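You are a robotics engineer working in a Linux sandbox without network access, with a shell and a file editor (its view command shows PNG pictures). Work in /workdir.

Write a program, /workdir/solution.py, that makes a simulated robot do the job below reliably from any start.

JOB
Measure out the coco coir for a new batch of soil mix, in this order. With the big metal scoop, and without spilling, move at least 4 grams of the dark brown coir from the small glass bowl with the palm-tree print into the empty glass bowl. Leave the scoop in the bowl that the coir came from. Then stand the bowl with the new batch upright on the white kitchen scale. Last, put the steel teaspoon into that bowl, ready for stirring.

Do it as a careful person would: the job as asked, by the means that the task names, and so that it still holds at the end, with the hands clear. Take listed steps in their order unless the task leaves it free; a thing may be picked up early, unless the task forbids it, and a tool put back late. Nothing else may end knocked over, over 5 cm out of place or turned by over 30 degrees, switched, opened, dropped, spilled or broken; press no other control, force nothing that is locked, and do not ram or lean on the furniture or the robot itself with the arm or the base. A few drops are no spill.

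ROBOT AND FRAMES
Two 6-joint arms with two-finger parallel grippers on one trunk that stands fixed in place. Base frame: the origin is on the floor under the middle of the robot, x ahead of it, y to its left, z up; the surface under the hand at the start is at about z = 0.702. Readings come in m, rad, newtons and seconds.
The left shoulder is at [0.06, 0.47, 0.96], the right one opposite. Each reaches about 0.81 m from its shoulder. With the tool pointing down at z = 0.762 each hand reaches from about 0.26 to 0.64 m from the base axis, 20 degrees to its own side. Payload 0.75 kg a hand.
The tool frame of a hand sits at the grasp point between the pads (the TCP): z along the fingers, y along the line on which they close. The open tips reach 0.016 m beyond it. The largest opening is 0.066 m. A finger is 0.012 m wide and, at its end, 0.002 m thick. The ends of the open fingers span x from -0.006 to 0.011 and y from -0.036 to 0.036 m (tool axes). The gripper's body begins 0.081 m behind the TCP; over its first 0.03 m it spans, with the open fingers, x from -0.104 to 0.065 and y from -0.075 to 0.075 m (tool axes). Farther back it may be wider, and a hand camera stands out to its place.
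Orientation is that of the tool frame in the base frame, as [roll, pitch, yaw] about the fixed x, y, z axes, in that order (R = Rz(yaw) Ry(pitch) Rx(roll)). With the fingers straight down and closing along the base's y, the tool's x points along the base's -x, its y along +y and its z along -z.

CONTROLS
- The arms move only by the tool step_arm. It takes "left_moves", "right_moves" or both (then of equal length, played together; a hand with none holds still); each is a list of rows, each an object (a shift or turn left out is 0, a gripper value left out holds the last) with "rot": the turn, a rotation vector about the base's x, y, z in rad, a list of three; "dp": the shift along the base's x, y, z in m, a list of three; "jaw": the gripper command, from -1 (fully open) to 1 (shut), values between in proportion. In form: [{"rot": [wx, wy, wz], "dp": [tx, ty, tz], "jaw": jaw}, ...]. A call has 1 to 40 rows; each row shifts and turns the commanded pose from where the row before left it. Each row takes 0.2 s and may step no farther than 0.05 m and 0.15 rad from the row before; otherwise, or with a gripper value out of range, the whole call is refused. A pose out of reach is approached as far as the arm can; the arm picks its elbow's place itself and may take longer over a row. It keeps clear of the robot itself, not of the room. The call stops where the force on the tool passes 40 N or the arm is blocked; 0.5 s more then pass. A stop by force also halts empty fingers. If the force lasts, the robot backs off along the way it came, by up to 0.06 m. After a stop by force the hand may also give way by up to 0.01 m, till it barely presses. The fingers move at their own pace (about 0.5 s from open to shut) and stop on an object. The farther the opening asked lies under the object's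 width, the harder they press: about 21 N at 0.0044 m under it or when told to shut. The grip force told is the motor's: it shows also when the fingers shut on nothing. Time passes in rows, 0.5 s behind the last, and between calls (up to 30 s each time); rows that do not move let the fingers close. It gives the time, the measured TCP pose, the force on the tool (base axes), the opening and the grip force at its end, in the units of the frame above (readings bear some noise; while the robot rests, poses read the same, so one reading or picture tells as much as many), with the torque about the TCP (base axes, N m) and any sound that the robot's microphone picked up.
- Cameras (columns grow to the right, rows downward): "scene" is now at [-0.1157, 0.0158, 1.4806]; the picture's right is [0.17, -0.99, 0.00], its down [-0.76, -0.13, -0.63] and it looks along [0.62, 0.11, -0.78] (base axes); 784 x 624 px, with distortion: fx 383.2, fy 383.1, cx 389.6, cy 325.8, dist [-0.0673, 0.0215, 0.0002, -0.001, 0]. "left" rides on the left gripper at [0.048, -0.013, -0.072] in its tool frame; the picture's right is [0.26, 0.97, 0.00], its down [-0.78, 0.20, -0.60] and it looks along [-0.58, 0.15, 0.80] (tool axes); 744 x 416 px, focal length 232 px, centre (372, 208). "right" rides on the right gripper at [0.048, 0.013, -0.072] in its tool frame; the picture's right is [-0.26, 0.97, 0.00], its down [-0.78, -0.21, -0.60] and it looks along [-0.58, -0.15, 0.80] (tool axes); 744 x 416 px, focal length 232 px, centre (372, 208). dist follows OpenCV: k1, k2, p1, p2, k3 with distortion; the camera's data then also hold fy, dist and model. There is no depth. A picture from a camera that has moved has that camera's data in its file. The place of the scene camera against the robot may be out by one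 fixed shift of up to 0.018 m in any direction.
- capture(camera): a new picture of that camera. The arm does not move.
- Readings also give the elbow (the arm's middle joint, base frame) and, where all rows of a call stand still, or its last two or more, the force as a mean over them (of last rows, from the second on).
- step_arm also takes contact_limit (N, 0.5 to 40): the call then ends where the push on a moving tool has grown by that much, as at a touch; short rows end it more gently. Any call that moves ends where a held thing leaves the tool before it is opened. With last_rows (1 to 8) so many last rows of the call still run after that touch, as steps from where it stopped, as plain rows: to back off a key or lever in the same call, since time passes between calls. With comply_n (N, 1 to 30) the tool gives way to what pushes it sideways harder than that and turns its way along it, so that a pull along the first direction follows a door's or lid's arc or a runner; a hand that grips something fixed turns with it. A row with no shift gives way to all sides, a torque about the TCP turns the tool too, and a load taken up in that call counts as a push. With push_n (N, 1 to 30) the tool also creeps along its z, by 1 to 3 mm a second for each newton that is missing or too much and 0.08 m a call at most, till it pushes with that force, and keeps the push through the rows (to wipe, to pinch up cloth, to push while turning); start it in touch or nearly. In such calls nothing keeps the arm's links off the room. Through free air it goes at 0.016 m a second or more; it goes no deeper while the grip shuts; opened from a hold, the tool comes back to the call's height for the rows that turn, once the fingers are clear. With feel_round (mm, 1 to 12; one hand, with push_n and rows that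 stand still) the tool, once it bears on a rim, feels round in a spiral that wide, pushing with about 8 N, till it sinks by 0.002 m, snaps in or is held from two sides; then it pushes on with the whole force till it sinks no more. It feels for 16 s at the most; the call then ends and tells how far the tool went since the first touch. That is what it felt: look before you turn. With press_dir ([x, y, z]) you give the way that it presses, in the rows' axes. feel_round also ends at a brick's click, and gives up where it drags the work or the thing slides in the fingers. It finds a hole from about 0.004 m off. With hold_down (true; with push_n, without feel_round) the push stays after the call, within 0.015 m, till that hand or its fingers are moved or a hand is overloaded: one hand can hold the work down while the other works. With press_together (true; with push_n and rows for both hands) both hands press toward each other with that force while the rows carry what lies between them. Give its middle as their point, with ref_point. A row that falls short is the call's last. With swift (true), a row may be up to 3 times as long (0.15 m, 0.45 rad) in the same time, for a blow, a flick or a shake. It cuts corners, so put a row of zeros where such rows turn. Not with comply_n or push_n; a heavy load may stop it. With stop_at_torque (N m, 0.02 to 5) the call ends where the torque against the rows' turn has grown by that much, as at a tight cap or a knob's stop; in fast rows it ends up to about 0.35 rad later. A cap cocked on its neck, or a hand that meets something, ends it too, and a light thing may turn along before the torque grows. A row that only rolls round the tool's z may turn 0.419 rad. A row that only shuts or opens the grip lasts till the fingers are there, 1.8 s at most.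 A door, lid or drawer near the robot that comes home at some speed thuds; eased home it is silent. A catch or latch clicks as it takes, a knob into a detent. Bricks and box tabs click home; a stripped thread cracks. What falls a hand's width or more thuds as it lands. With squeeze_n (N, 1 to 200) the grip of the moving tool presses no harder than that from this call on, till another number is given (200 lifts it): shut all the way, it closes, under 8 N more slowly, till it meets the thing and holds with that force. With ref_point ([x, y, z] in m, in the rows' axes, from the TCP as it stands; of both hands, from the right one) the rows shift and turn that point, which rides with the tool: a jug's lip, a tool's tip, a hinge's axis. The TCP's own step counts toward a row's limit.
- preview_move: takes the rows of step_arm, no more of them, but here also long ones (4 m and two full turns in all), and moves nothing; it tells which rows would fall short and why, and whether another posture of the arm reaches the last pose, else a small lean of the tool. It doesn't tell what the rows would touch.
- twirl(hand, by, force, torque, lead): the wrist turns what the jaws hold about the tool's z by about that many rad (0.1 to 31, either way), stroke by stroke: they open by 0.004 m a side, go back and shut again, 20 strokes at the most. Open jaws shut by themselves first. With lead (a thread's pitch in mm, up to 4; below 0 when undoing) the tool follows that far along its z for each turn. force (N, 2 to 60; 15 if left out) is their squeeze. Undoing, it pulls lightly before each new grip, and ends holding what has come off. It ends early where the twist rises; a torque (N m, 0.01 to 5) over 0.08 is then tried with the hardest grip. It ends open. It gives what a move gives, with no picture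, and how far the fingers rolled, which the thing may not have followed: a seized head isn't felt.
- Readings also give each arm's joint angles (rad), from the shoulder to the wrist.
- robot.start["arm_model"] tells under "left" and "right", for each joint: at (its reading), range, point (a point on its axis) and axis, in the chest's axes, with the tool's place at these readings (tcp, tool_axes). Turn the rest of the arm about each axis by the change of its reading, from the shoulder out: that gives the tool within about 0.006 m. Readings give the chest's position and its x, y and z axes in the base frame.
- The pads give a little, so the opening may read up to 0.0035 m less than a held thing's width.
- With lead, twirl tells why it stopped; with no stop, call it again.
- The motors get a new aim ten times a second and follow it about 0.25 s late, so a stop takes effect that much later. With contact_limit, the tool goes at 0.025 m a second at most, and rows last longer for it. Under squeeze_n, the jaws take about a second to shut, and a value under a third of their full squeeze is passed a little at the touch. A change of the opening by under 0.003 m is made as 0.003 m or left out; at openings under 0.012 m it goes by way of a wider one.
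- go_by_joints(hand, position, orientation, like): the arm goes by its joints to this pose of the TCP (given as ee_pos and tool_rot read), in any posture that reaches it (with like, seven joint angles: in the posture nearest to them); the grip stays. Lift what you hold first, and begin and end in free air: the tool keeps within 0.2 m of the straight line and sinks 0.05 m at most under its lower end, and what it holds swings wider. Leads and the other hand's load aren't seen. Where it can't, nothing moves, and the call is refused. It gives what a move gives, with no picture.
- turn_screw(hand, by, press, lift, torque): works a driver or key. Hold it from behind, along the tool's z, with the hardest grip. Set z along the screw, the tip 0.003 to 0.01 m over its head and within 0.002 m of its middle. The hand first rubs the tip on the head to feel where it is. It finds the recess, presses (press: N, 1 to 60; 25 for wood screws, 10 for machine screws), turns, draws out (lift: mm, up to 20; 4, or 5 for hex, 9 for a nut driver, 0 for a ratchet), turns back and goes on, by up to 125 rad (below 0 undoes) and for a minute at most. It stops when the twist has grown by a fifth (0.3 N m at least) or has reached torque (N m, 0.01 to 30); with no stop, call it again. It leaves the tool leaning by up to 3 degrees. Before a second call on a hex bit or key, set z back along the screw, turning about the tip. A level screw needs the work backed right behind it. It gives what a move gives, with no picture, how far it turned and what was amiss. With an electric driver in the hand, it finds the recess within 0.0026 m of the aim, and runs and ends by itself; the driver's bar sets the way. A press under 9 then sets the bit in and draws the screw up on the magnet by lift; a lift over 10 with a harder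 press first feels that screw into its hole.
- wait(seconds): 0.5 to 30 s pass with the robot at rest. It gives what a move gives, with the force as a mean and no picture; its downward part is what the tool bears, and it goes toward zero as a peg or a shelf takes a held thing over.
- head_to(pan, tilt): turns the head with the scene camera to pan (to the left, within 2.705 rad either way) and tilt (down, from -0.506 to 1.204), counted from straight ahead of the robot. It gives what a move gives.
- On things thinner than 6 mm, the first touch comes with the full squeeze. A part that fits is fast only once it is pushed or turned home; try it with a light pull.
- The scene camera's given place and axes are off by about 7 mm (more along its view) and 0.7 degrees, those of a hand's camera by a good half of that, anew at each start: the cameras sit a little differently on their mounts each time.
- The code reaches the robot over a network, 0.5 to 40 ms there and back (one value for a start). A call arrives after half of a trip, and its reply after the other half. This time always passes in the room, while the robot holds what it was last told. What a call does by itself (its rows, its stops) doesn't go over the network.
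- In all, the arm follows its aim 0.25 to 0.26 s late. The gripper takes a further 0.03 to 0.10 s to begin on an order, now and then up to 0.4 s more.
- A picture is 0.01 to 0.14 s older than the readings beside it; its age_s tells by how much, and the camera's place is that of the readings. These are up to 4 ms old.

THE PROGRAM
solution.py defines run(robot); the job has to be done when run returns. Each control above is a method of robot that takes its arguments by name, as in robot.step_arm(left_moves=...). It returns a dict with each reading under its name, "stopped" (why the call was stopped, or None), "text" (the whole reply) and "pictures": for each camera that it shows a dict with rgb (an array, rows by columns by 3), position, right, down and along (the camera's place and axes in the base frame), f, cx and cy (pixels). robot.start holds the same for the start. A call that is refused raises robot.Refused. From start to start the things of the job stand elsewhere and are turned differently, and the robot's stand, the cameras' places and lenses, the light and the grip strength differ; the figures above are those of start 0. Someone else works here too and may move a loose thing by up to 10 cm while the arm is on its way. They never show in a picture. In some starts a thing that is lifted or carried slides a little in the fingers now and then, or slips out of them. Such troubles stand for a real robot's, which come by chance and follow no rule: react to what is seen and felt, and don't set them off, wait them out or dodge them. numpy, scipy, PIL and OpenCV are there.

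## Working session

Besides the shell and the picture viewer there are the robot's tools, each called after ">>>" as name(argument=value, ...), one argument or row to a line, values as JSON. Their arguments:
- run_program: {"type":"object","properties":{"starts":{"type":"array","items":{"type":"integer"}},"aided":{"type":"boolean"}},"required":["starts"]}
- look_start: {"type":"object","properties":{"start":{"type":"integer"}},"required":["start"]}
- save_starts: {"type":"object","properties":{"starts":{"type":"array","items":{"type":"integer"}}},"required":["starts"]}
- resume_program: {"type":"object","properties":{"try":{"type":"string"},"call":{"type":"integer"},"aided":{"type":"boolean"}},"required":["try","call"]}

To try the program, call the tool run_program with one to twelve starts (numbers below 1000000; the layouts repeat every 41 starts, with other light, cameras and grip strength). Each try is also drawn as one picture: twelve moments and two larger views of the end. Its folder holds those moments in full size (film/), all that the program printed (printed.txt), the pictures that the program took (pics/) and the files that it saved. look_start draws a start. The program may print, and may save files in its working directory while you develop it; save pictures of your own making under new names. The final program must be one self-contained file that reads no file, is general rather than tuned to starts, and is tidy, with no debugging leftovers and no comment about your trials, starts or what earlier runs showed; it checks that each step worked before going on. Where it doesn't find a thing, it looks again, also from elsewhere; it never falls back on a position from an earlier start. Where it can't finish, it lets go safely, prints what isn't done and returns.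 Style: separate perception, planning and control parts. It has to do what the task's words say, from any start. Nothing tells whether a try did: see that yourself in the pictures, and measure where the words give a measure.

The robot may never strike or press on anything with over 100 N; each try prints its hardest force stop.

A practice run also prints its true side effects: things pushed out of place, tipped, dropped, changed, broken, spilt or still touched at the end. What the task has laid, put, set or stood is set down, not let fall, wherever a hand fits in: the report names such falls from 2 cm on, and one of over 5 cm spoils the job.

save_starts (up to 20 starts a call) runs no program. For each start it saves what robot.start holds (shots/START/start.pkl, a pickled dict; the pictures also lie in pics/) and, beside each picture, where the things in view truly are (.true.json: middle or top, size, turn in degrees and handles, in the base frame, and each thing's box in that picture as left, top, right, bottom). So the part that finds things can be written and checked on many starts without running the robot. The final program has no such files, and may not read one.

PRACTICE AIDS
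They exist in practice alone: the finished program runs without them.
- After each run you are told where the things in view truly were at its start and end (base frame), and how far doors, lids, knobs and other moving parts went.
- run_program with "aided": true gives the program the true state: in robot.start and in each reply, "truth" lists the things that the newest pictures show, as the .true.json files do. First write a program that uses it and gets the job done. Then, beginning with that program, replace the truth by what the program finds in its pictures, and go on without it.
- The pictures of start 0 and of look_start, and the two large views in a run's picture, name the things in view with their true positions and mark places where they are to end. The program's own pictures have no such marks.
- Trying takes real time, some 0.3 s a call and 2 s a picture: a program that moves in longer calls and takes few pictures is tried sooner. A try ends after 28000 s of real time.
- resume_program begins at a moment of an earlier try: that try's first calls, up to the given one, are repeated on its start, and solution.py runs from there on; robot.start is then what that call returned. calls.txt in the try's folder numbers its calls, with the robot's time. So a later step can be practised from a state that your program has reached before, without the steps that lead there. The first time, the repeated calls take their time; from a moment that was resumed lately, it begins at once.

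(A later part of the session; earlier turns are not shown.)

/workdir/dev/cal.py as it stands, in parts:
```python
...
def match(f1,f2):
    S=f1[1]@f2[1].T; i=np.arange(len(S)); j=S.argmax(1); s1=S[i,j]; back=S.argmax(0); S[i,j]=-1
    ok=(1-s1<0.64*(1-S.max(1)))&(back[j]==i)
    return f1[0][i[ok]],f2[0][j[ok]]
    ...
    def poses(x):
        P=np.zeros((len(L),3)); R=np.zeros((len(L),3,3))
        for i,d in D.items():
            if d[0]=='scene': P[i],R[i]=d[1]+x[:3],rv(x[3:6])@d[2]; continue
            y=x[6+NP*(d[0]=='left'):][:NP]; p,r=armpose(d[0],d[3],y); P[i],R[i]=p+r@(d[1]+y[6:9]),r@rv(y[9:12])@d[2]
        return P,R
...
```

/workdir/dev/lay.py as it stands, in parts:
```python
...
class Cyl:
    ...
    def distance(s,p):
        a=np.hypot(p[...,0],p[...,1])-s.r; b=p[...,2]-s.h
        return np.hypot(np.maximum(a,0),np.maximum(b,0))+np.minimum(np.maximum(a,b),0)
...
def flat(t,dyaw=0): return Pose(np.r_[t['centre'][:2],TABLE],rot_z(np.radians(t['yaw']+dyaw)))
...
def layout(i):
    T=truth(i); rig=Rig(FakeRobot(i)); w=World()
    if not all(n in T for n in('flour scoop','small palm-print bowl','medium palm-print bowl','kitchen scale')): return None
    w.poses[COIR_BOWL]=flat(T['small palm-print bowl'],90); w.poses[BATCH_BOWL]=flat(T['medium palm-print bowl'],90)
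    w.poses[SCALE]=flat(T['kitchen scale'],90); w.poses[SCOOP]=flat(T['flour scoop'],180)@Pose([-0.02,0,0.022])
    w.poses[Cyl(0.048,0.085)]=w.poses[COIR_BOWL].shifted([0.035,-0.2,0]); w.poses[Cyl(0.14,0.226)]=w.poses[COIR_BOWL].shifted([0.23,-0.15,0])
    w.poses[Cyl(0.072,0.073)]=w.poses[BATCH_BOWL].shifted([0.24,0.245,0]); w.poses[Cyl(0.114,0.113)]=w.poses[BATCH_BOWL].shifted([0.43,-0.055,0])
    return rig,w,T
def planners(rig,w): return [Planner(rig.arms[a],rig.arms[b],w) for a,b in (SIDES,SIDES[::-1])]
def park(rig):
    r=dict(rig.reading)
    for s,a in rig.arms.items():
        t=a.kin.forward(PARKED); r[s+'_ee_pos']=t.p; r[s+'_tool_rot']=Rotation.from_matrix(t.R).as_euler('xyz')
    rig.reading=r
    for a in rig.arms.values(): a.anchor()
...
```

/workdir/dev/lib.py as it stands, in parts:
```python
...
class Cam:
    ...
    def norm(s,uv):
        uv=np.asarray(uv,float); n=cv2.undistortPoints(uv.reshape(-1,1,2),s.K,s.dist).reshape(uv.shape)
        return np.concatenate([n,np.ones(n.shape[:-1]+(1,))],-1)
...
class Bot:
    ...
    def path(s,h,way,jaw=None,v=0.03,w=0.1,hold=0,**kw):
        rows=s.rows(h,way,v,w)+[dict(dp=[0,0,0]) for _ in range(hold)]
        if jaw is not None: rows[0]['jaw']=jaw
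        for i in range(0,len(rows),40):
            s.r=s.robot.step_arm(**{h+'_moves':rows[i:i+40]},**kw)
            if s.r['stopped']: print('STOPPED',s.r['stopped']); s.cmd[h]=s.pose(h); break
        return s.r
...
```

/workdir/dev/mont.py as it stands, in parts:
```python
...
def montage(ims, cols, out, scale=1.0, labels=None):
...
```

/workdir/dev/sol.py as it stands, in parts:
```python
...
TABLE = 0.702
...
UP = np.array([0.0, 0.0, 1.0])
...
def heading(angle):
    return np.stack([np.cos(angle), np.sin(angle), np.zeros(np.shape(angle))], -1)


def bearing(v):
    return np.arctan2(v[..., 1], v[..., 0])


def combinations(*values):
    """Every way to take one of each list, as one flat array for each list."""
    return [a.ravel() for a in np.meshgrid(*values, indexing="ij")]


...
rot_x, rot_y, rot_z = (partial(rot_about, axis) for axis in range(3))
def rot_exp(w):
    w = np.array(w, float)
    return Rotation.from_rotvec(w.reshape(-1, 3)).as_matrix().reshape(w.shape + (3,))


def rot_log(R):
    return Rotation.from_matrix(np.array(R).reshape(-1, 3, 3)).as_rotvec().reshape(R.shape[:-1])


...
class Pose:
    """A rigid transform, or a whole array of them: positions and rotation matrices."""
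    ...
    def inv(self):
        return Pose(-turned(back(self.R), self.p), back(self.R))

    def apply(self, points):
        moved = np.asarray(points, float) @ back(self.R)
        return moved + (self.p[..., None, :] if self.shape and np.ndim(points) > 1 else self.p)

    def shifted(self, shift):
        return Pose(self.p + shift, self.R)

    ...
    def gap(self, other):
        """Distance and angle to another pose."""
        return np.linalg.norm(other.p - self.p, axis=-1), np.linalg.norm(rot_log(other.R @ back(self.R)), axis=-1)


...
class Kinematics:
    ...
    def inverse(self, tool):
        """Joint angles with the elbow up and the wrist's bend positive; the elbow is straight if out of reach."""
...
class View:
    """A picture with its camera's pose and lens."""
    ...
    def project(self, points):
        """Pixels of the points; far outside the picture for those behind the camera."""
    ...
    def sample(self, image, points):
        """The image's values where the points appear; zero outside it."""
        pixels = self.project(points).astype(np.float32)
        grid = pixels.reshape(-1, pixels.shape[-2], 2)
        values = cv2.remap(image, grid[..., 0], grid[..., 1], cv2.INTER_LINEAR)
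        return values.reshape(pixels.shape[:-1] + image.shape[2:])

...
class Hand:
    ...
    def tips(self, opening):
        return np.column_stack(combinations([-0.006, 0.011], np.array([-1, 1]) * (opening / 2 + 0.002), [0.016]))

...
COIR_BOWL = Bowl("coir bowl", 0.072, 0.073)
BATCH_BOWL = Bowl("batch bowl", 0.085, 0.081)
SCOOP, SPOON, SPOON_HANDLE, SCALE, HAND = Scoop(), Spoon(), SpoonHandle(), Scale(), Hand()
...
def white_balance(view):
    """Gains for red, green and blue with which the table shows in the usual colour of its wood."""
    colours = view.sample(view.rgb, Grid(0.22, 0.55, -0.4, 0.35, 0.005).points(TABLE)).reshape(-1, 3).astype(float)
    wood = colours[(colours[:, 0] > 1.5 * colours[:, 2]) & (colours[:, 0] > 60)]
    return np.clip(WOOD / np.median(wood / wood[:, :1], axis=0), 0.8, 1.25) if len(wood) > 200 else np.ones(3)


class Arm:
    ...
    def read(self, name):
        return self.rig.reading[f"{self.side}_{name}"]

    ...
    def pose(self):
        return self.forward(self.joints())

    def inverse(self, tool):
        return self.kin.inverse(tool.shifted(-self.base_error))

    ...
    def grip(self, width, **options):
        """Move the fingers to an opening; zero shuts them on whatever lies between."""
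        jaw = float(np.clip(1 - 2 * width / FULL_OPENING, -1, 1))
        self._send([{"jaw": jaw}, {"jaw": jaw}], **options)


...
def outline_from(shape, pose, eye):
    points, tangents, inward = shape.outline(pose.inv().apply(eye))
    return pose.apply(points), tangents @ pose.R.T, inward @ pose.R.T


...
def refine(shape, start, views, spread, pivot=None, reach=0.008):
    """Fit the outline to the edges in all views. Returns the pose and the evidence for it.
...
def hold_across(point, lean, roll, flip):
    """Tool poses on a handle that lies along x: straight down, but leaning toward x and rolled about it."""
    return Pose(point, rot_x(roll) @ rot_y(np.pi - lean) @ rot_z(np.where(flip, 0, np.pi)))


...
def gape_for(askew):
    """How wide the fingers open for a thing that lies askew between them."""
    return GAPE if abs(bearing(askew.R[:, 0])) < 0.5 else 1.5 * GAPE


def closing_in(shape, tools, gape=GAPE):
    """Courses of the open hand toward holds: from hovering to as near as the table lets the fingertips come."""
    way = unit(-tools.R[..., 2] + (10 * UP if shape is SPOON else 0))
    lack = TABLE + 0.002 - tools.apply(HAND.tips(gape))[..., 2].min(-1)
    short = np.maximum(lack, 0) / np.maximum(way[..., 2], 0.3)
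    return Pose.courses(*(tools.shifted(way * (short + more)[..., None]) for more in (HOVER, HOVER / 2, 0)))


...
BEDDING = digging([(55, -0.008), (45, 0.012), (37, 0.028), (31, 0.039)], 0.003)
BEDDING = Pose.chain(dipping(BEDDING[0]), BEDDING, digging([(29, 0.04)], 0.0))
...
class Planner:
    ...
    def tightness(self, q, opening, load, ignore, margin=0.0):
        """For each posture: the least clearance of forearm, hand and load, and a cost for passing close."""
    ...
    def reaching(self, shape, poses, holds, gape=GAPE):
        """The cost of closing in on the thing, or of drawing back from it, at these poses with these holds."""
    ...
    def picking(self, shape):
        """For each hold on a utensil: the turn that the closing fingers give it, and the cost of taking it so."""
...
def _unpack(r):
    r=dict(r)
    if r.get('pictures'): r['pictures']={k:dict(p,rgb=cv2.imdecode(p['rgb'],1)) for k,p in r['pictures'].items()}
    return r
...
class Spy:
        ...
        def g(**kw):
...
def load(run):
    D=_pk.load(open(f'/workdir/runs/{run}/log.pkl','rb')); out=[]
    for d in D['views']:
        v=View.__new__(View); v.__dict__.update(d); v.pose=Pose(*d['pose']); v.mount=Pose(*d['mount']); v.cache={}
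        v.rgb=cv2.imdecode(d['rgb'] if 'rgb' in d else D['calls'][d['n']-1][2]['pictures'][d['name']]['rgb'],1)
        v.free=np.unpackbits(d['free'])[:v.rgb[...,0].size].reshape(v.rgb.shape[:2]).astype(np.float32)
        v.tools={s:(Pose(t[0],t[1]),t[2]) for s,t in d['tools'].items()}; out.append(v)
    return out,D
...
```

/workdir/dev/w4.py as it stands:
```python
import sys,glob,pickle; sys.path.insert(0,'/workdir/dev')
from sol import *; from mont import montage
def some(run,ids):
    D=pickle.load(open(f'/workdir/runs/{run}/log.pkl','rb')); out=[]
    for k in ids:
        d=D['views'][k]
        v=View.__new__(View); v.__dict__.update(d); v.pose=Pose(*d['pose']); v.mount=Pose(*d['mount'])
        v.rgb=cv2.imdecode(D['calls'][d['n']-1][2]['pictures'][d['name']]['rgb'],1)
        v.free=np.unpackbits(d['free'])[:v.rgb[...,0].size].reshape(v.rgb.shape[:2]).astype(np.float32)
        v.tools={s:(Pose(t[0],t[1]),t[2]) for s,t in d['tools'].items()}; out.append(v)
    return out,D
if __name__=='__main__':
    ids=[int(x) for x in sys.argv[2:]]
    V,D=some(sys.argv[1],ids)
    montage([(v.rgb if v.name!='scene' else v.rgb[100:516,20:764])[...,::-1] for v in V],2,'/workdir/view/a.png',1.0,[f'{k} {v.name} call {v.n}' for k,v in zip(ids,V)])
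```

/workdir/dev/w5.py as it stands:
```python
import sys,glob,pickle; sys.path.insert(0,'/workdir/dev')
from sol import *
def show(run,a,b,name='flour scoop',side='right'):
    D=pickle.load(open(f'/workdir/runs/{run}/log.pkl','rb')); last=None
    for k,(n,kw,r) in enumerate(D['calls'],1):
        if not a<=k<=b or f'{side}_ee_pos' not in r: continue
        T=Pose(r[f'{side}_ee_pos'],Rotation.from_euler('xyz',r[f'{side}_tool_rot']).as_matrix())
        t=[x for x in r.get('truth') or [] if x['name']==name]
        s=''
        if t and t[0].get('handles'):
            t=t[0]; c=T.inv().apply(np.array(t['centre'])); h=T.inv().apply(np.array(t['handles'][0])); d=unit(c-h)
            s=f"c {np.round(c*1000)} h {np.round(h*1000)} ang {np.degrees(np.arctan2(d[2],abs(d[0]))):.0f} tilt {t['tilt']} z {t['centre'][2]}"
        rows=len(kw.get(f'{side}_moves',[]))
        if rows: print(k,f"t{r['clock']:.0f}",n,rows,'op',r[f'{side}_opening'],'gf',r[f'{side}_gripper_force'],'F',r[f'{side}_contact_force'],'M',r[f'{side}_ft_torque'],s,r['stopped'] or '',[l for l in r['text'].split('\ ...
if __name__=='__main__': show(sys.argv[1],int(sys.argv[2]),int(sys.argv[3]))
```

View /workdir/view/a.png

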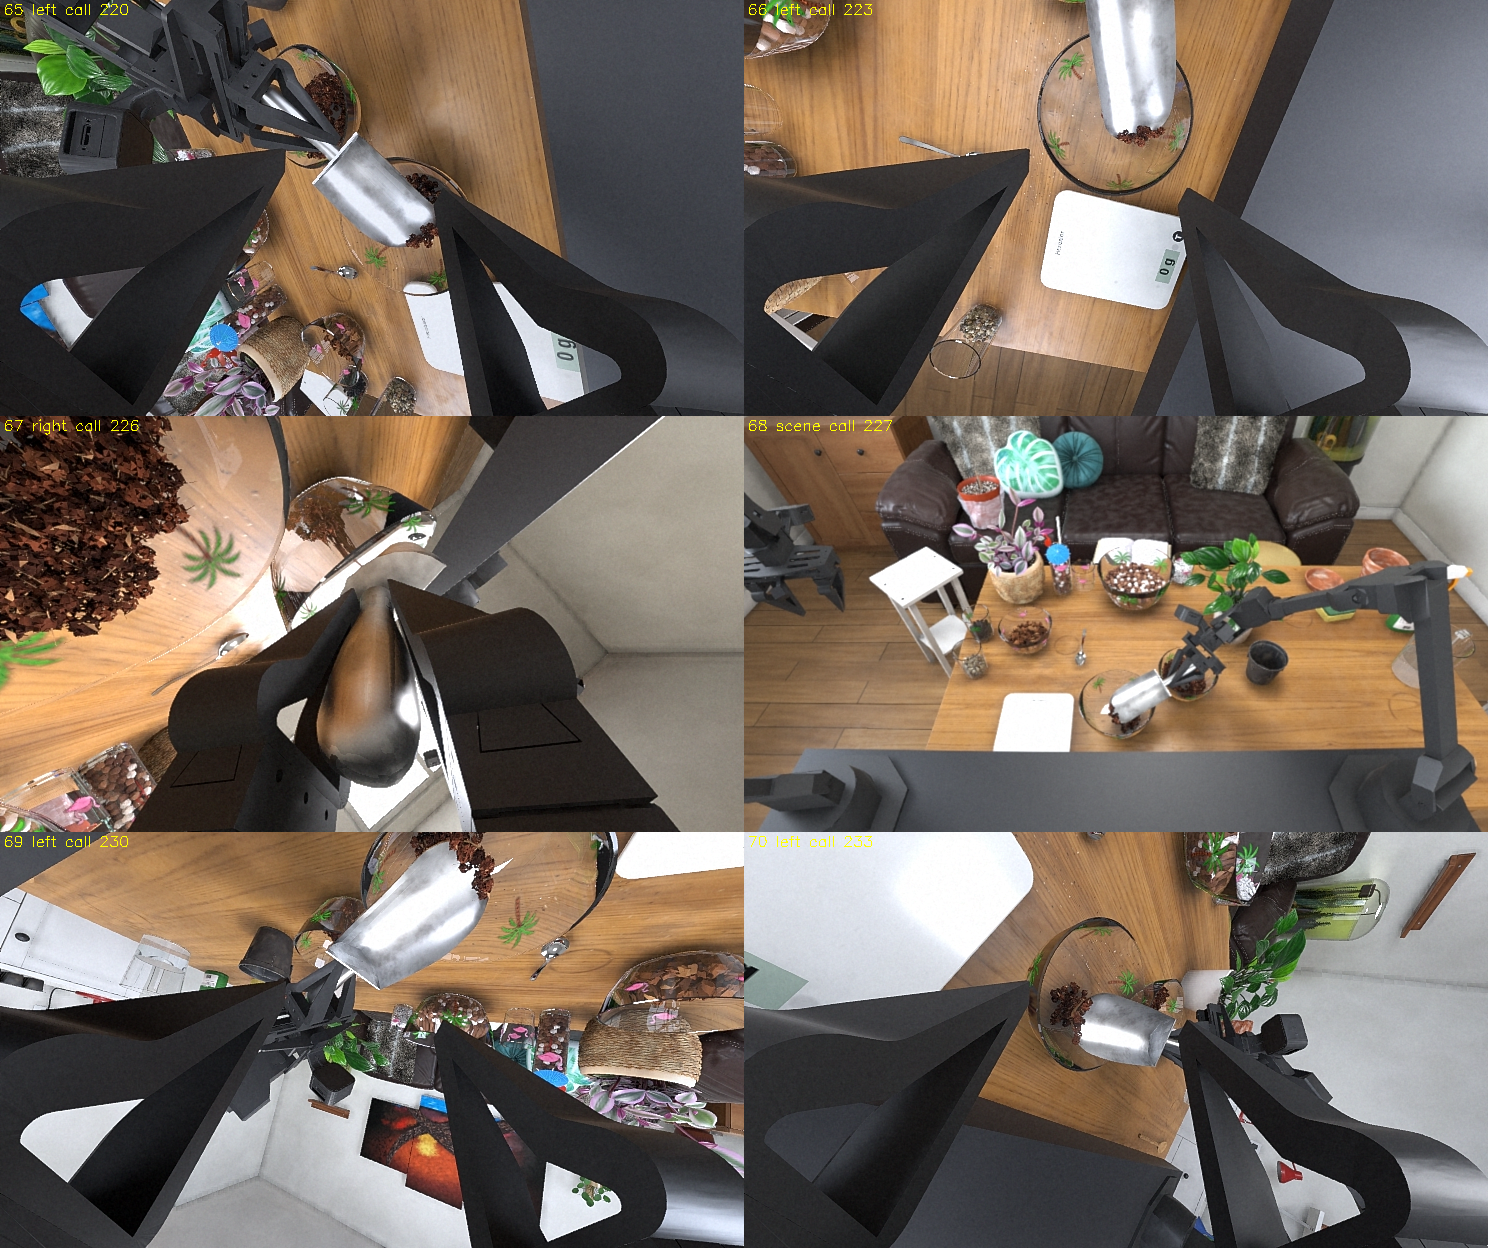

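View /workdir/view/m1.png

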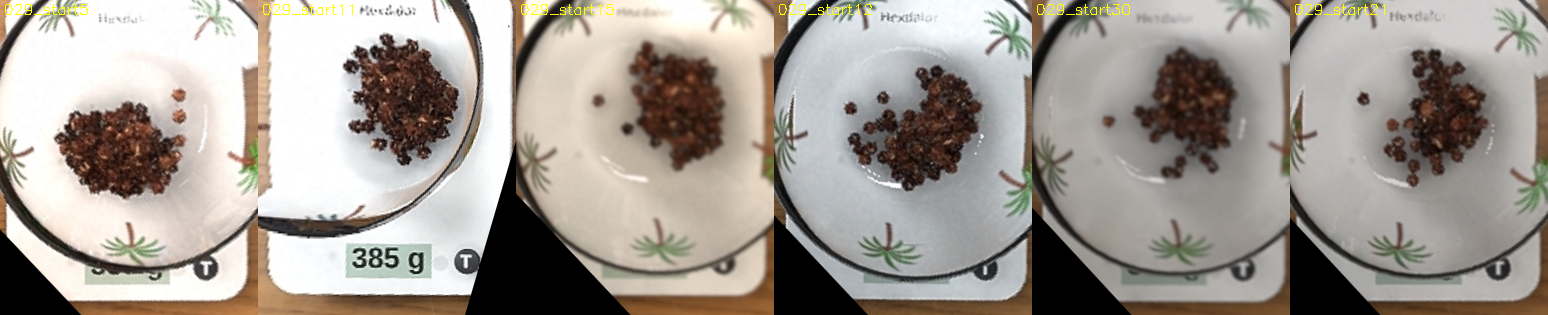

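```bash
cd /workdir && export OMP_NUM_THREADS=1 OPENBLAS_NUM_THREADS=1 && python3 dev/w5.py 029_start40 170 222 | cut -c1-200; cat > dev/w9.py <<'EOF'
# overlay of guess (red) and best in-hand fit (green): run fit_index
import sys; sys.path.insert(0,'/workdir/dev')
from w4 import *; import sol
def getfit(run,k):
    D=pickle.load(open(f'/workdir/runs/{run}/log.pkl','rb'))
    gains={nm:white_balance(View(p,nm)) for nm,p in sol._unpack(D['start'])['pictures'].items()}
    name,sh,args,ids,res=D['fits'][k]; V,_=some(run,ids)
    for v in V: v.rgb=cv2.transform(v.rgb,np.diag(gains[v.name]))
    return name,sh,args,V,res
def overlay(V,shape,poses,out='/workdir/view/a.png',half=130,scale=1.6):
    ims=[]
    for v in V:
        im=v.rgb[...,::-1].copy(); im[v.free<0.5]=(im[v.free<0.5]*0.6+[60,0,0]).astype(np.uint8)
        c=np.clip(v.project(poses[-1].apply(shape.MIDDLE)).astype(int),half,np.array(im.shape[1::-1])-half)
        im=cv2.resize(im[c[1]-half:c[1]+half,c[0]-half:c[0]+half],None,fx=scale,fy=scale)
        for T,col in zip(poses,[(0,0,255),(0,255,0),(255,255,0)]):
            for u in v.project(outline_from(shape,T,v.pose.p)[0]): cv2.circle(im,tuple(((u-c+half)*scale).astype(int)),1,col,-1)
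        ims.append(im)
    montage(ims,4,out,1.0,[v.name for v in V])
if __name__=='__main__':
    name,sh,args,V,res=getfit(sys.argv[1],int(sys.argv[2])); g,grip=Pose(*args[0]),Pose(*args[1])
    pivot=Pose(grip.p,g.R); out=[]
    for ang in np.column_stack(combinations([0,-15,15,-30,30,-45,45],[0,-12,12,24,-24],[0,-10,10])):
        st=pivot@Pose(R=rot_exp(np.radians(ang)))@pivot.inv()@g
        p,e=refine(SCOOP,st,V,[0.006,0.004,0.004,0.15,0.15,0.06],grip.p); out.append(((e-0.17).sum(),e.mean(),ang,p))
    out.sort(key=lambda o:-o[0])
    for o in out[:6]: print(round(o[0],1),round(o[1],2),o[2],np.round(np.degrees(rot_log((g.inv()@o[3]).R))),np.round((g.inv()@o[3]).p*1000))
    overlay(V,SCOOP,[g,out[0][3]])
EOF
python3 dev/w9.py 029_start40 28
```

```text
174 t351 step_arm 20 op 0.0162 gf 22.4 F [-9.1, 0.4, 6.4] M [0.37, -0.11, 0.02] c [-11.   6.  35.] h [ 32.   5. -16.] ang 50 tilt 16 z 0.829  []
185 t369 step_arm 1 op 0.0159 gf 23.1 F [-4.3, 1.2, 4.8] M [-0.14, 0.05, -0.06] c [-11.   7.  34.] h [ 31.   6. -16.] ang 50 tilt 17 z 0.83  []
187 t375 step_arm 23 op 0.0159 gf 23.2 F [3.0, -0.7, 4.1] M [-0.19, 0.39, 0.12] c [-22.   3.  39.] h [ 16.   3. -13.] ang 54 tilt 71 z 0.848  []
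188 t384 step_arm 40 op 0.0159 gf 23.4 F [4.7, 2.8, 4.8] M [-0.52, 0.13, -0.03] c [-9.  5. 39.] h [ 25.   4. -18.] ang 59 tilt 14 z 0.804  []
189 t386 step_arm 8 op 0.0159 gf 23.1 F [7.9, 2.3, -15.2] M [0.37, -0.09, -0.03] c [-7.  7. 39.] h [ 24.   5. -18.] ang 61 tilt 11 z 0.826  []
200 t409 step_arm 40 op 0.0159 gf 23.0 F [-0.7, -1.3, -8.5] M [0.17, 0.27, 0.16] c [-13.   4.  45.] h [ 18.   3. -13.] ang 62 tilt 6 z 0.824  []
201 t410 step_arm 2 op 0.0159 gf 23.6 F [-1.5, -1.2, -9.6] M [0.14, 0.24, 0.19] c [-13.   4.  45.] h [ 17.   3. -13.] ang 62 tilt 6 z 0.821  []
212 t428 step_arm 3 op 0.0159 gf 22.9 F [13.5, 7.4, -9.4] M [0.06, 0.23, 0.33] c [-13.   5.  45.] h [ 17.   4. -13.] ang 63 tilt 3 z 0.82  []
214 t437 step_arm 40 op 0.0159 gf 23.4 F [2.2, 2.2, -0.7] M [0.42, -0.02, 0.15] c [-20.  -3.  37.] h [  2.  -3. -25.] ang 70 tilt 84 z 0.85  []
215 t440 step_arm 10 op 0.0159 gf 22.7 F [-0.4, -1.0, 3.4] M [-0.04, 0.15, -0.07] c [-19.  -7.  33.] h [  3.  -6. -27.] ang 70 tilt 100 z 0.85  []
217 t448 step_arm 30 op 0.0159 gf 23.1 F [-3.9, -2.7, 2.9] M [-0.3, -0.38, -0.17] c [-7.  5. 49.] h [  8.   4. -15.] ang 77 tilt 16 z 0.815  []
153.1 0.5 [-15   0  10] [ 0.  6. 15.] [ 2. -1.  2.]
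149.3 0.5 [ 0  0 10] [ 1.  4. 15.] [ 2. -1.  0.]
144.3 0.49 [15  0 10] [ 1.  4. 15.] [ 1. -2. -1.]
114.3 0.41 [ 0 12 10] [ 0. 10. 14.] [ 1. -2.  0.]
112.9 0.41 [-15  12  10] [-3. 10. 13.] [ 1. -2. -1.]
94.2 0.37 [15 12 10] [10. 10. 13.] [-1.  1. -2.]
```

View /workdir/view/a.png

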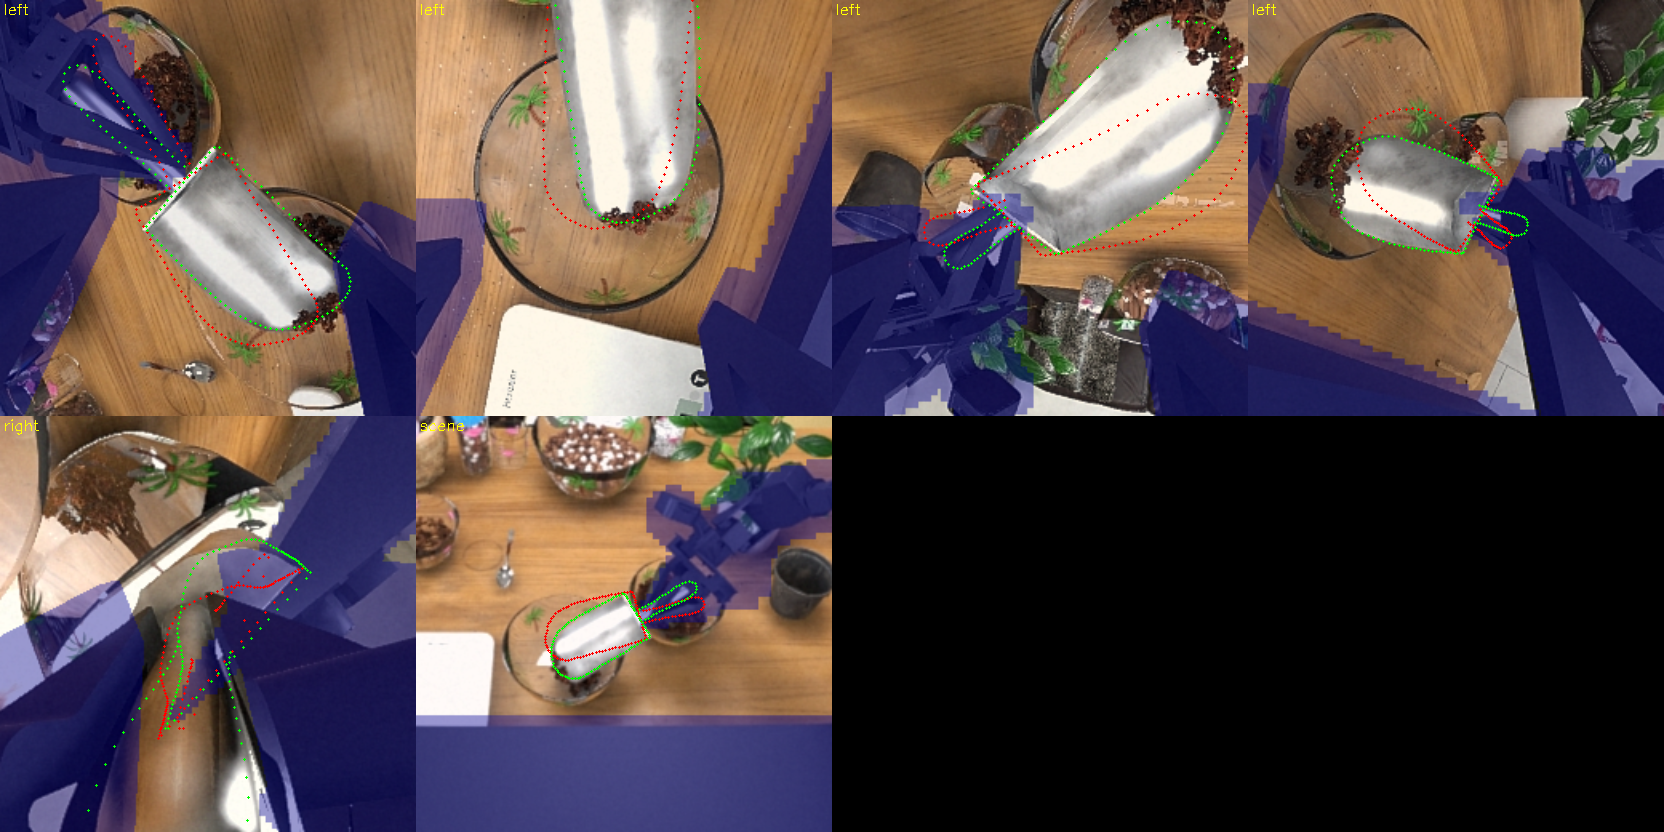

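```bash
cd /workdir && ls -t dev | head -20; ls runs | tail -30 | tr '\n' ' '; for f in $(ls -t dev/x*.py | head -2); do echo == $f; cat $f; done
```

```text
w9.py
sol.py
t4.py
src_0830
w8.py
src_0815
w7.py
x4o.py
x5.py
x4.py
x3.py
x2.py
w6.py
w5.py
w4.py
w3.py
w2.py
w1.py
e5.py
trace.py
020_start2 020_start6 021_start2 021_start3 021_start4 021_start5 021_start6 021_start8 022_start10 022_start11 022_start15 022_start18 022_start4 022_start5 022_start8 022_start9 023_start11 024_start11 025_start11 026_start11 027_start11 028_start4 029_start11 029_start12 029_start15 029_start21 029_start30 029_start33 029_start40 029_start5 == dev/x4o.py
SQUEEZE=21;TESTS=[(0.009,0),(0,-3),(0,-9),(0,-15)]*3
== dev/x5.py
def _rel(self):
    w=self.right; t=self.rig.robot.truth[NAMES[SCOOP]]; T=w.arm.pose()
    c=T.inv().apply(np.array(t['centre'])); h=T.inv().apply(np.array(t['handles'][0])); d=unit(c-h)
    return np.degrees(np.arctan2(d[2],abs(d[0]))),c
def _fill(self):
    global NUDGE
    w=self.right; self.inspect(SCOOP); home=self.poses[SCOOP]
    side,hold0,askew,way=plan_pick([w.plan],SCOOP,Planner.scoop_use)
    P('hold0',_fmt(hold0),way is None)
    for k,(nudge,dx) in enumerate(TESTS):
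        NUDGE=nudge
        if k: self.note(SCOOP,[w.look(0.0003),self.rig.look('scene')])
        hold=hold0.shifted([dx/1000,0,0])
        if SQUEEZE: self.rig.robot.step_arm(right_moves=[{'dp':[0,0,0]}],squeeze_n=SQUEEZE)
        self.grasp(w,SCOOP,hold)
        a0,c0=_rel(self); op=w.arm.opening(); w.carry(w.origin.shifted(UP*0.07)); out=[_rel(self)[0]-a0]
        for amp in (0.02,0.04,0.07):
            if abs(out[-1])>15: break
            rows=[{'dp':[0,0,amp]},{'dp':[0,0,0]},{'dp':[0,0,-amp]},{'dp':[0,0,0]}]*2
            self.rig.reading=self.rig.robot.step_arm(right_moves=rows,swift=True); out.append(_rel(self)[0]-a0)
        P('test',nudge,dx,'open',op,w.arm.opening(),'gf',w.arm.read('gripper_force'),'c',np.round(c0*1000),'droop',np.round(out).astype(int),'call',self.rig.robot.n,'t',round(self.rig.reading['clock']))
        w.arm.anchor(); w.carry(home,0.005); w.release()
    raise EndOfLog
Job.fill=_fill
_run1=run
def run(robot):
    try: _run1(robot)
    except EndOfLog: pass
```

```bash
cd /workdir && export OMP_NUM_THREADS=1 OPENBLAS_NUM_THREADS=1 && cat > dev/w10.py <<'EOF'
# the load in the scoop after each stroke (first in_hand of each 'check_hold batch bowl' after a coir check)
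import sys,re; sys.path.insert(0,'/workdir/dev')
from w4 import *
ims=[];lab=[]
for run in sys.argv[1:]:
    lines=open(f'/workdir/runs/{run}/out.txt').read().split('\n'); prev=''; want=False; n=0
    D=None
    for l in lines:
        if 'check_hold' in l: want='batch' in l and 'coir' in prev; prev=l
        m=re.match(r'   #(\d+) in_hand scoop',l)
        if m and want:
            want=False; D=D or pickle.load(open(f'/workdir/runs/{run}/log.pkl','rb')); name,sh,args,ids,res=D['fits'][int(m[1])]
            if res is None: continue
            v=some(run,ids[:1])[0][0]; a,b=np.meshgrid(np.arange(0.19,-0.01,-0.001),np.arange(0.08,-0.08,-0.001),indexing='ij'); n+=1
            ims.append(v.sample(v.rgb,Pose(*res).apply(np.stack([a,b,0*a-0.012],-1)))[...,::-1].copy()); lab.append(f"{run.split('start')[1]}.{n} d{np.degrees(Pose(*args[0]).gap(Pose(*res))[1]):.0f}")
montage(ims,9,'view/m1.png',1,lab)
EOF
python3 dev/w10.py 029_start{5,11,15,40,12,30,33,21}
```

```text
(no output)
```

View /workdir/view/m1.png

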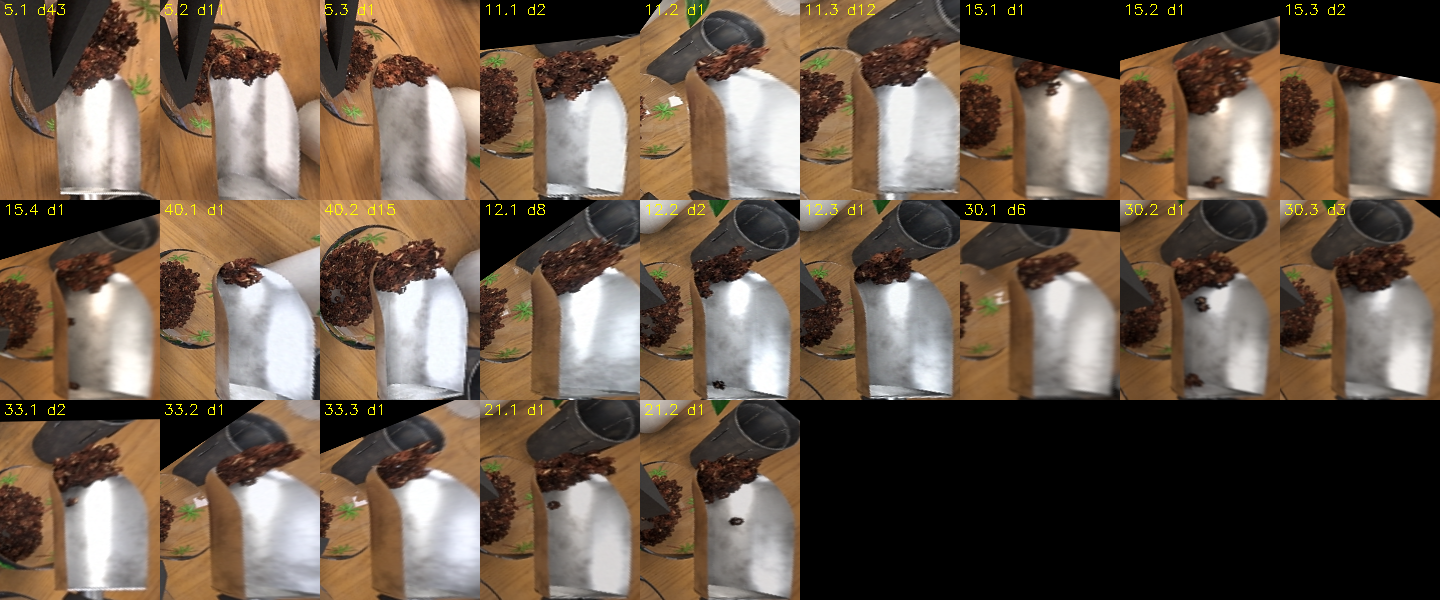

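```bash
cd /workdir && export OMP_NUM_THREADS=1 OPENBLAS_NUM_THREADS=1 && cat > dev/t5.py <<'EOF'
# teaspoon picks after a random shift
from lay import *
import time
def spoon_world(i):
    rig,w,T=layout(i); park(rig)
    if 'teaspoon' not in T: return None
    w.poses[SPOON]=flat(T['teaspoon']); w.poses[BATCH_BOWL]=Pose(w.poses[SCALE].apply(SCALE.PAN))
    w.poses[SCOOP]=w.poses[COIR_BOWL]@Pose(R=rot_z(np.radians(-10)-bearing(w.poses[COIR_BOWL].R[:,0])))@BEDDING[-1]
    return rig,w,T
if __name__=='__main__':
  rng=np.random.default_rng(int(sys.argv[1])); bad=n=0
  for i in range(int(sys.argv[1]),41,2):
    r=spoon_world(i)
    if not r: continue
    rig,w,T=r; home=w.poses[SPOON]; PL=planners(rig,w); msg=f"{i:2d} {home.p[:2]} {np.degrees(bearing(home.R[:,0])):4.0f} "
    for k in range(6):
        w.poses[SPOON]=home.shifted(heading(rng.uniform(0,6.28))*rng.uniform(0.05,0.1))
        if w.distance(w.poses[SPOON].apply(SPOON.hull),(SPOON,)).min()<0.01: continue
        n+=1; c=[p.picking(SPOON)[1].min() for p in PL]
        if not np.isfinite(c).any(): bad+=1; msg+=f" X{w.poses[SPOON].p[:2].round(3)} d={[round(float(np.linalg.norm(w.poses[SPOON].p-p.arm.kin.shoulder)),3) for p in PL]}"
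    print(msg,flush=True)
  print(bad,n)
EOF
cd dev; (timeout 550 python3 t5.py 0 > /tmp/a.txt & timeout 550 python3 t5.py 1 > /tmp/b.txt; wait); cat /tmp/a.txt /tmp/b.txt | grep -v "[0-9] $"; grep -h "MOVED" ../runs/0{19,20,21,22,29}_*/out.txt | grep -v "tilt [1-9]" | awk '{print}' | grep teaspoon | head -20
```

```text
 4 [0.588 0.11 ] -135  X[0.687 0.108] d=[0.891, 0.769]
14 [ 0.552 -0.054] -150  X[0.617 0.003] d=[0.775, 0.771] X[ 0.645 -0.045] d=[0.767, 0.821]
16 [0.579 0.058]  -86  X[ 0.649 -0.   ] d=[0.796, 0.797]
22 [0.622 0.16 ]   56  X[0.65  0.087] d=[0.852, 0.749] X[0.656 0.086] d=[0.855, 0.754] X[0.688 0.142] d=[0.914, 0.754]
28 [0.582 0.063] -159  X[0.637 0.012] d=[0.795, 0.781] X[0.66  0.023] d=[0.819, 0.791]
38 [0.597 0.036]  104  X[ 0.579 -0.035] d=[0.725, 0.769] X[0.663 0.079] d=[0.856, 0.763]
11 106
 7 [0.61 0.09] -163  X[0.684 0.109] d=[0.89, 0.766] X[0.65  0.026] d=[0.813, 0.782]
25 [ 0.537 -0.013]  134  X[ 0.605 -0.029] d=[0.747, 0.783]
29 [ 0.58  -0.019] -124  X[ 0.654 -0.011] d=[0.794, 0.807] X[ 0.643 -0.031] d=[0.774, 0.811]
39 [0.568 0.065] -133  X[0.654 0.039] d=[0.824, 0.778]
6 101
   MOVED 292 teaspoon [0.404, 0.052, 0.709] -165.0 -> [0.404, 0.051, 0.709] -165.0 tilt 0
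   MOVED 401 teaspoon [0.611, 0.221, 0.772] -25.0 -> [0.577, 0.247, 0.709] -28.0 tilt 0
```

```bash
cd /workdir/dev && export OMP_NUM_THREADS=1 OPENBLAS_NUM_THREADS=1 && tail -32 ../runs/029_start12/out.txt | head -8 | cut -c1-160; cat > t6.py <<'EOF'
from t5 import *
rig,w,T=spoon_world(12); w.poses[SPOON]=Pose([0.624,0.036,TABLE],rot_z(np.radians(62))); PL=planners(rig,w)
x,lean,roll,flip=combinations([-0.055,-0.035,-0.008,0.012,0.045],np.radians([-68,-60,-52,-44,-36,-27,27,36,44,52,60,68]),np.radians([-20,-10,0,10,20]),[False,True])
holds=hold_across(np.c_[x,0*x,0.005+0*x],lean,roll,flip)@Pose([0,0,-0.012]); holds=holds.shifted(np.outer(0.001-holds.apply(HAND.tips(0.006))[...,2].min(-1),UP))
pivots=holds.apply([0,0,0.012])*[1,0,0]
for p in PL:
  for sk in range(-70,71,14):
    askew=Pose(pivots,rot_z(np.radians(sk)))@Pose(-pivots); gape=gape_for(askew[0])
    tools=w.poses[SPOON]@askew@holds; c=p.reaching(SPOON,w.poses[SPOON]@askew,holds,gape)
    room=p.arm.room(p.arm.inverse(closing_in(SPOON,tools,gape))).min(-1)
    ok=np.isfinite(c); print(p.arm.side,sk,'reach',(room>0.04).sum(),'free',ok.sum(),[(x[k],round(np.degrees(lean[k])),round(np.degrees(roll[k])),round(c[k],1)) for k in np.argsort(c)[:4] if ok[k]])
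EOF
python3 t6.py | sed 's/np.float64//g'
```

```text
   TROUBLE 446 the teaspoon can't be picked up where it lies
[446 v143 t878] add_spoon
[446 v143 t878] inspect teaspoon
   #69 locate teaspoon v143-145 [620  30 702] ypr[59  0  2] ev 0.47/270 other 0.18/205 moved [0 0 0] 0deg 0.3s
   #70 locate batch bowl v143-145 [334 286 720] ypr[-4  0  0] ev 0.34/96 other 0.17/60 moved [0 0 0] 0deg 0.1s
[453 v146 t890] take teaspoon
   TROUBLE 453 the teaspoon can't be picked up where it lies
[453 v146 t890] add_spoon
right -70 reach 0 free 0 []
right -56 reach 3 free 0 []
right -42 reach 5 free 0 []
right -28 reach 8 free 0 []
right -14 reach 7 free 0 []
right 0 reach 2 free 0 []
right 14 reach 0 free 0 []
right 28 reach 0 free 0 []
right 42 reach 0 free 0 []
right 56 reach 0 free 0 []
right 70 reach 0 free 0 []
left -70 reach 10 free 0 []
left -56 reach 0 free 0 []
left -42 reach 0 free 0 []
left -28 reach 0 free 0 []
left -14 reach 0 free 0 []
left 0 reach 0 free 0 []
left 14 reach 0 free 0 []
left 28 reach 0 free 0 []
left 42 reach 0 free 0 []
left 56 reach 12 free 0 []
left 70 reach 12 free 6 [((0.045), -44, -10, (1.6)), ((0.012), -44, -10, (1.7)), ((0.045), -52, 0, (1.9)), ((0.045), -44, -10, (2.4))]
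```

```bash
cd /workdir/dev && export OMP_NUM_THREADS=1 OPENBLAS_NUM_THREADS=1 && cat >> t6.py <<'EOF'
print()
p=PL[0]
for sk in (-42,-28,-14,0):
    askew=Pose(pivots,rot_z(np.radians(sk)))@Pose(-pivots); gape=gape_for(askew[0]); tools=w.poses[SPOON]@askew@holds
    C=closing_in(SPOON,tools,gape); q=p.arm.inverse(C); room=p.arm.room(q).min(-1)
    for k in np.nonzero(room>-0.2)[0]:
        cl=p.tightness(q[k],gape,None,(SPOON,p.other))[0].min()
        if cl>-0.01: print(sk,x[k],round(np.degrees(lean[k])),round(np.degrees(roll[k])),flip[k],'room',room[k].round(2),'clear',cl.round(3),'short',np.linalg.norm(tools.p[k]-C.p[k,-1]).round(3),q[k,-1].round(2))
EOF
python3 t6.py | sed -n '24,$p' | head -30
```

```text
(no output)
```

```bash
cd /workdir/dev && export OMP_NUM_THREADS=1 OPENBLAS_NUM_THREADS=1 && sed -i 's/if cl>-0.01:/if cl>-0.03 and room[k]>-0.1:/' t6.py && python3 t6.py | sed -n '24,$p' | head -20; python3 - <<'EOF'
from t5 import *
rig,w,T=spoon_world(12); print({getattr(s,'name','cyl'):p.p for s,p in w.poses.items()}); print(rig.arms['right'].kin.low,rig.arms['right'].kin.high)
EOF
```

```text
-42 -0.055 27 20 False room -0.09 clear -0.023 short 0.009 [ 0.66  1.31  0.54  0.23  0.75 -2.87]
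-42 -0.055 27 20 True room -0.08 clear -0.021 short 0.009 [0.66 1.31 0.54 0.23 0.75 0.27]
-42 -0.055 36 0 True room -0.1 clear -0.016 short 0.001 [ 0.78  1.32  0.56 -0.38  0.71  0.65]
-42 -0.055 36 10 True room -0.01 clear -0.012 short 0.005 [ 0.73  1.23  0.74 -0.17  0.54  0.56]
-42 -0.055 36 20 True room 0.04 clear -0.013 short 0.009 [0.68 1.18 0.85 0.17 0.41 0.32]
-42 -0.055 44 -10 True room -0.07 clear -0.027 short 0.005 [ 0.84  1.3   0.67 -0.78  0.67  0.91]
-42 -0.055 44 0 True room -0.01 clear -0.03 short 0.001 [ 0.79  1.23  0.8  -0.69  0.49  0.97]
-42 -0.055 44 10 True room 0.05 clear -0.024 short 0.005 [ 0.75  1.18  0.92 -0.53  0.32  0.92]
-42 -0.055 44 20 True room 0.02 clear -0.022 short 0.009 [ 0.71  1.14  1.   -0.08  0.17  0.58]
-42 -0.055 52 -20 True room -0.08 clear -0.028 short 0.009 [ 0.88  1.31  0.73 -1.15  0.69  1.14]
-42 -0.055 60 20 False room 0.05 clear -0.028 short 0.009 [ 0.76  1.17  1.14 -2.45  0.3  -0.17]
-42 -0.035 36 20 True room -0.07 clear -0.026 short 0.009 [0.7  1.29 0.62 0.12 0.53 0.38]
-42 -0.035 44 10 True room -0.05 clear -0.024 short 0.005 [ 0.76  1.27  0.72 -0.42  0.42  0.81]
-42 -0.035 44 20 True room -0.0 clear -0.022 short 0.009 [ 0.72  1.22  0.83 -0.09  0.26  0.59]
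-42 -0.035 52 0 True room -0.08 clear -0.026 short 0.001 [ 0.82  1.3   0.74 -1.    0.44  1.26]
-42 -0.035 52 10 True room -0.02 clear -0.024 short 0.005 [ 0.78  1.24  0.86 -1.04  0.28  1.43]
-42 -0.035 52 20 True room -0.03 clear -0.025 short 0.009 [ 0.75  1.21  0.94 -1.21  0.12  1.72]
-42 -0.035 60 0 True room -0.07 clear -0.025 short 0.001 [ 0.83  1.3   0.84 -1.55  0.41  1.81]
-42 -0.035 60 10 True room -0.03 clear -0.026 short 0.005 [ 0.8   1.25  0.93 -1.79  0.31  2.18]
-42 -0.035 60 20 False room -0.01 clear -0.027 short 0.009 [ 0.77  1.23  0.99 -2.21  0.25 -0.41]
{'coir bowl': array([ 0.46 , -0.07 ,  0.702]), 'batch bowl': array([0.338, 0.29 , 0.72 ]), 'scale': array([0.32 , 0.29 , 0.702]), 'scoop': array([ 0.396, -0.059,  0.804]), 'cyl': array([0.8  , 0.045, 0.702]), 'teaspoon': array([0.557, 0.107, 0.702])}
[-3.054 -1.815  0.035 -3.054 -1.833 -3.054] [3.054 1.222 3.107 3.054 2.199 3.054]
```

```bash
cd /workdir && export OMP_NUM_THREADS=1 OPENBLAS_NUM_THREADS=1 && sed -n '/^\[1[0-9][0-9] /,/^\[20[0-9] /p' runs/029_start5/out.txt | head -44| cut -c1-150; python3 dev/w5.py 029_start5 125 175 | cut -c1-190
```

```text
[106 v31 t205] check_hold coir bowl
   #11 in_hand scoop v31-34 [ 435 -269  826] ypr[ 74 -10  -3] ev 0.59/297 other 0.14/334 moved [0 0 1] 3deg 0.6s
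   held scoop open 0.0167 F [-2. -1.  2.] hold [-18   0  -1] ypr[   0  -36 -179] ([0.44, -0.247, 0.828], 14)
   #12 locate coir bowl v31-34 [ 459 -169  701] ypr[0 0 0] ev 0.47/195 other 0.11/215 moved [-1  1  0] 0deg 0.2s
[121 v35 t245] check_hold batch bowl
   #13 in_hand scoop v35-38 [ 437 -263  827] ypr[75 32  3] ev 0.38/265 other 0.11/236 moved [  1   4 -19] 43deg 0.5s
   held scoop open 0.011 F [ 3. -1. -8.] hold [-21  -1 -12] ypr[ 15 -78 165] ([0.441, -0.245, 0.816], 39)
   #14 locate batch bowl v35-38 [370   0 701] ypr[0 0 0] ev 0.54/237 other 0.09/145 moved [1 0 0] 0deg 0.2s
[133 v39 t271] check_hold batch bowl
   #15 in_hand scoop v39-42 [ 345 -101  830] ypr[74 -8  0] ev 0.49/336 other 0.15/305 moved [0 1 2] 2deg 0.8s
   held scoop open 0.011 F [-2. -3.  8.] hold [-22  -1 -16] ypr[ 20 -81 160] ([0.35, -0.08, 0.833], 13)
   #16 locate batch bowl v39-42 [369   1 701] ypr[0 0 0] ev 0.62/196 other 0.10/174 moved [0 1 0] 0deg 0.2s
STOPPED 149 stopped in row 27 (right hand): the force on the tool passed its limit at 40 N (the readings are from after the stop); the commanded pose 
   TROUBLE 149 the right arm stopped: stopped in row 27 (right hand): the force on the tool passed its limit at 40 N (the readings are from after the 
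[149 v43 t309] fill
[149 v43 t309] move_load
[149 v43 t309] check_hold coir bowl
   #17 in_hand scoop v43-46 [ 348 -104  833] ypr[76 -7 -3] ev 0.51/327 other 0.14/298 moved [-1  0  1] 2deg 0.7s
   held scoop open 0.0106 F [-0.  1.  0.] hold [-21  -1 -17] ypr[ 12 -82 168] ([0.353, -0.083, 0.835], 10)
   #18 locate coir bowl v43-46 [ 460 -169  701] ypr[0 0 0] ev 0.51/185 other 0.15/125 moved [ 1 -1  0] 0deg 0.2s
[159 v47 t330] check_hold coir bowl
   #19 in_hand scoop v47-50 [ 348 -104  833] ypr[76 -7 -3] ev 0.51/326 other 0.14/296 moved [0 0 0] 0deg 0.6s
   held scoop open 0.0106 F [1. 2. 1.] hold [-21  -1 -17] ypr[ 12 -82 168] ([0.352, -0.084, 0.835], 10)
   #20 locate coir bowl v47-50 [ 460 -169  701] ypr[0 0 0] ev 0.51/186 other 0.14/136 moved [0 0 0] 0deg 0.1s
[170 v51 t359] check_hold coir bowl
   #21 in_hand scoop v51-54 [ 437 -268  859] ypr[76 28 -2] ev 0.49/359 other 0.12/348 moved [-1  0 -2] 5deg 0.7s
   held scoop open 0.0102 F [ 4.  1. -7.] hold [-20   0 -19] ypr[  -6  -87 -175] ([0.441, -0.252, 0.849], 30)
   #22 locate coir bowl v51-54 [ 459 -169  701] ypr[0 0 0] ev 0.51/254 other 0.10/213 moved [-1  1  0] 0deg 0.2s
[183 v55 t387] release
   MOVED 184 flour scoop [0.446, -0.218, 0.792] -106.0 -> [0.444, -0.219, 0.79] -106.0 tilt 33
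   MOVED 185 flour scoop [0.444, -0.219, 0.79] -106.0 -> [0.444, -0.22, 0.79] -106.0 tilt 34
[185 v55 t389] fill
[185 v55 t389] grams_in_batch
   #23 locate batch bowl v55-56 [370   1 701] ypr[0 0 0] ev 0.55/192 other 0.07/146 moved [1 0 0] 0deg 0.1s
   grams 5.5379499999999995
[190 v57 t398] inspect scoop
   MOVED 191 flour scoop [0.445, -0.22, 0.79] -106.0 -> [0.445, -0.22, 0.79] -106.0 tilt 35
   #24 locate scoop v57-59 [ 442 -236  804] ypr[75 32  1] ev 0.43/375 other 0.22/194 moved [-1 -3  1] 3deg 0.9s
[197 v60 t404] take scoop
[197 v60 t404] grasp scoop
   MOVED 198 flour scoop [0.445, -0.22, 0.79] -106.0 -> [0.445, -0.22, 0.79] -106.0 tilt 36
   #25 locate scoop v60-61 [ 441 -237  803] ypr[73 33  2] ev 0.47/205 other 0.31/184 moved [ 0 -1 -2] 2deg 0.7s
   -> right open 0.0166 planned [-19   0   0] ypr[  0 -30 180] err [ 2.528 -1.284  0.482]
[209 v62 t426] move_load
132 t268 step_arm 40 op 0.011 gf 21.3 F [-4.8, -3.4, 8.4] M [-0.52, 0.2, 0.07] c [ 23. -23.  47.] h [ 17. -16. -18.] ang 85 tilt 13 z 0.868  []
133 t271 step_arm 9 op 0.011 gf 21.0 F [-4.4, -5.2, 6.8] M [0.27, -0.06, 0.1] c [ 24. -25.  46.] h [ 18. -17. -19.] ang 85 tilt 13 z 0.834  []
144 t289 step_arm 2 op 0.011 gf 20.5 F [-10.9, -16.2, 32.8] M [-5.22, 2.06, -0.09] c [ 24. -25.  46.] h [ 18. -18. -19.] ang 85 tilt 15 z 0.84  []
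146 t298 step_arm 40 op 0.0106 gf 20.6 F [-11.1, -14.3, -2.3] M [0.29, -0.24, -0.02] c [20. -6. 41.] h [ 19.  -1. -25.] ang 89 tilt 78 z 0.841  []
147 t301 step_arm 11 op 0.0106 gf 20.5 F [-10.7, -22.0, -2.9] M [0.38, -0.02, 0.06] c [16. -3. 37.] h [ 16.   1. -29.] ang 89 tilt 99 z 0.843  []
149 t309 step_arm 27 op 0.0106 gf 20.9 F [0.6, 2.4, -2.9] M [-0.08, 0.09, -0.18] c [ 24. -25.  45.] h [ 19. -18. -19.] ang 85 tilt 11 z 0.836 stopped in row 27 (right hand): the force on the
170 t359 step_arm 29 op 0.0102 gf 21.3 F [-2.0, -0.8, -10.8] M [0.34, 0.01, 0.14] c [ 18. -19.  46.] h [ 21. -13. -19.] ang 88 tilt 31 z 0.845  []
```

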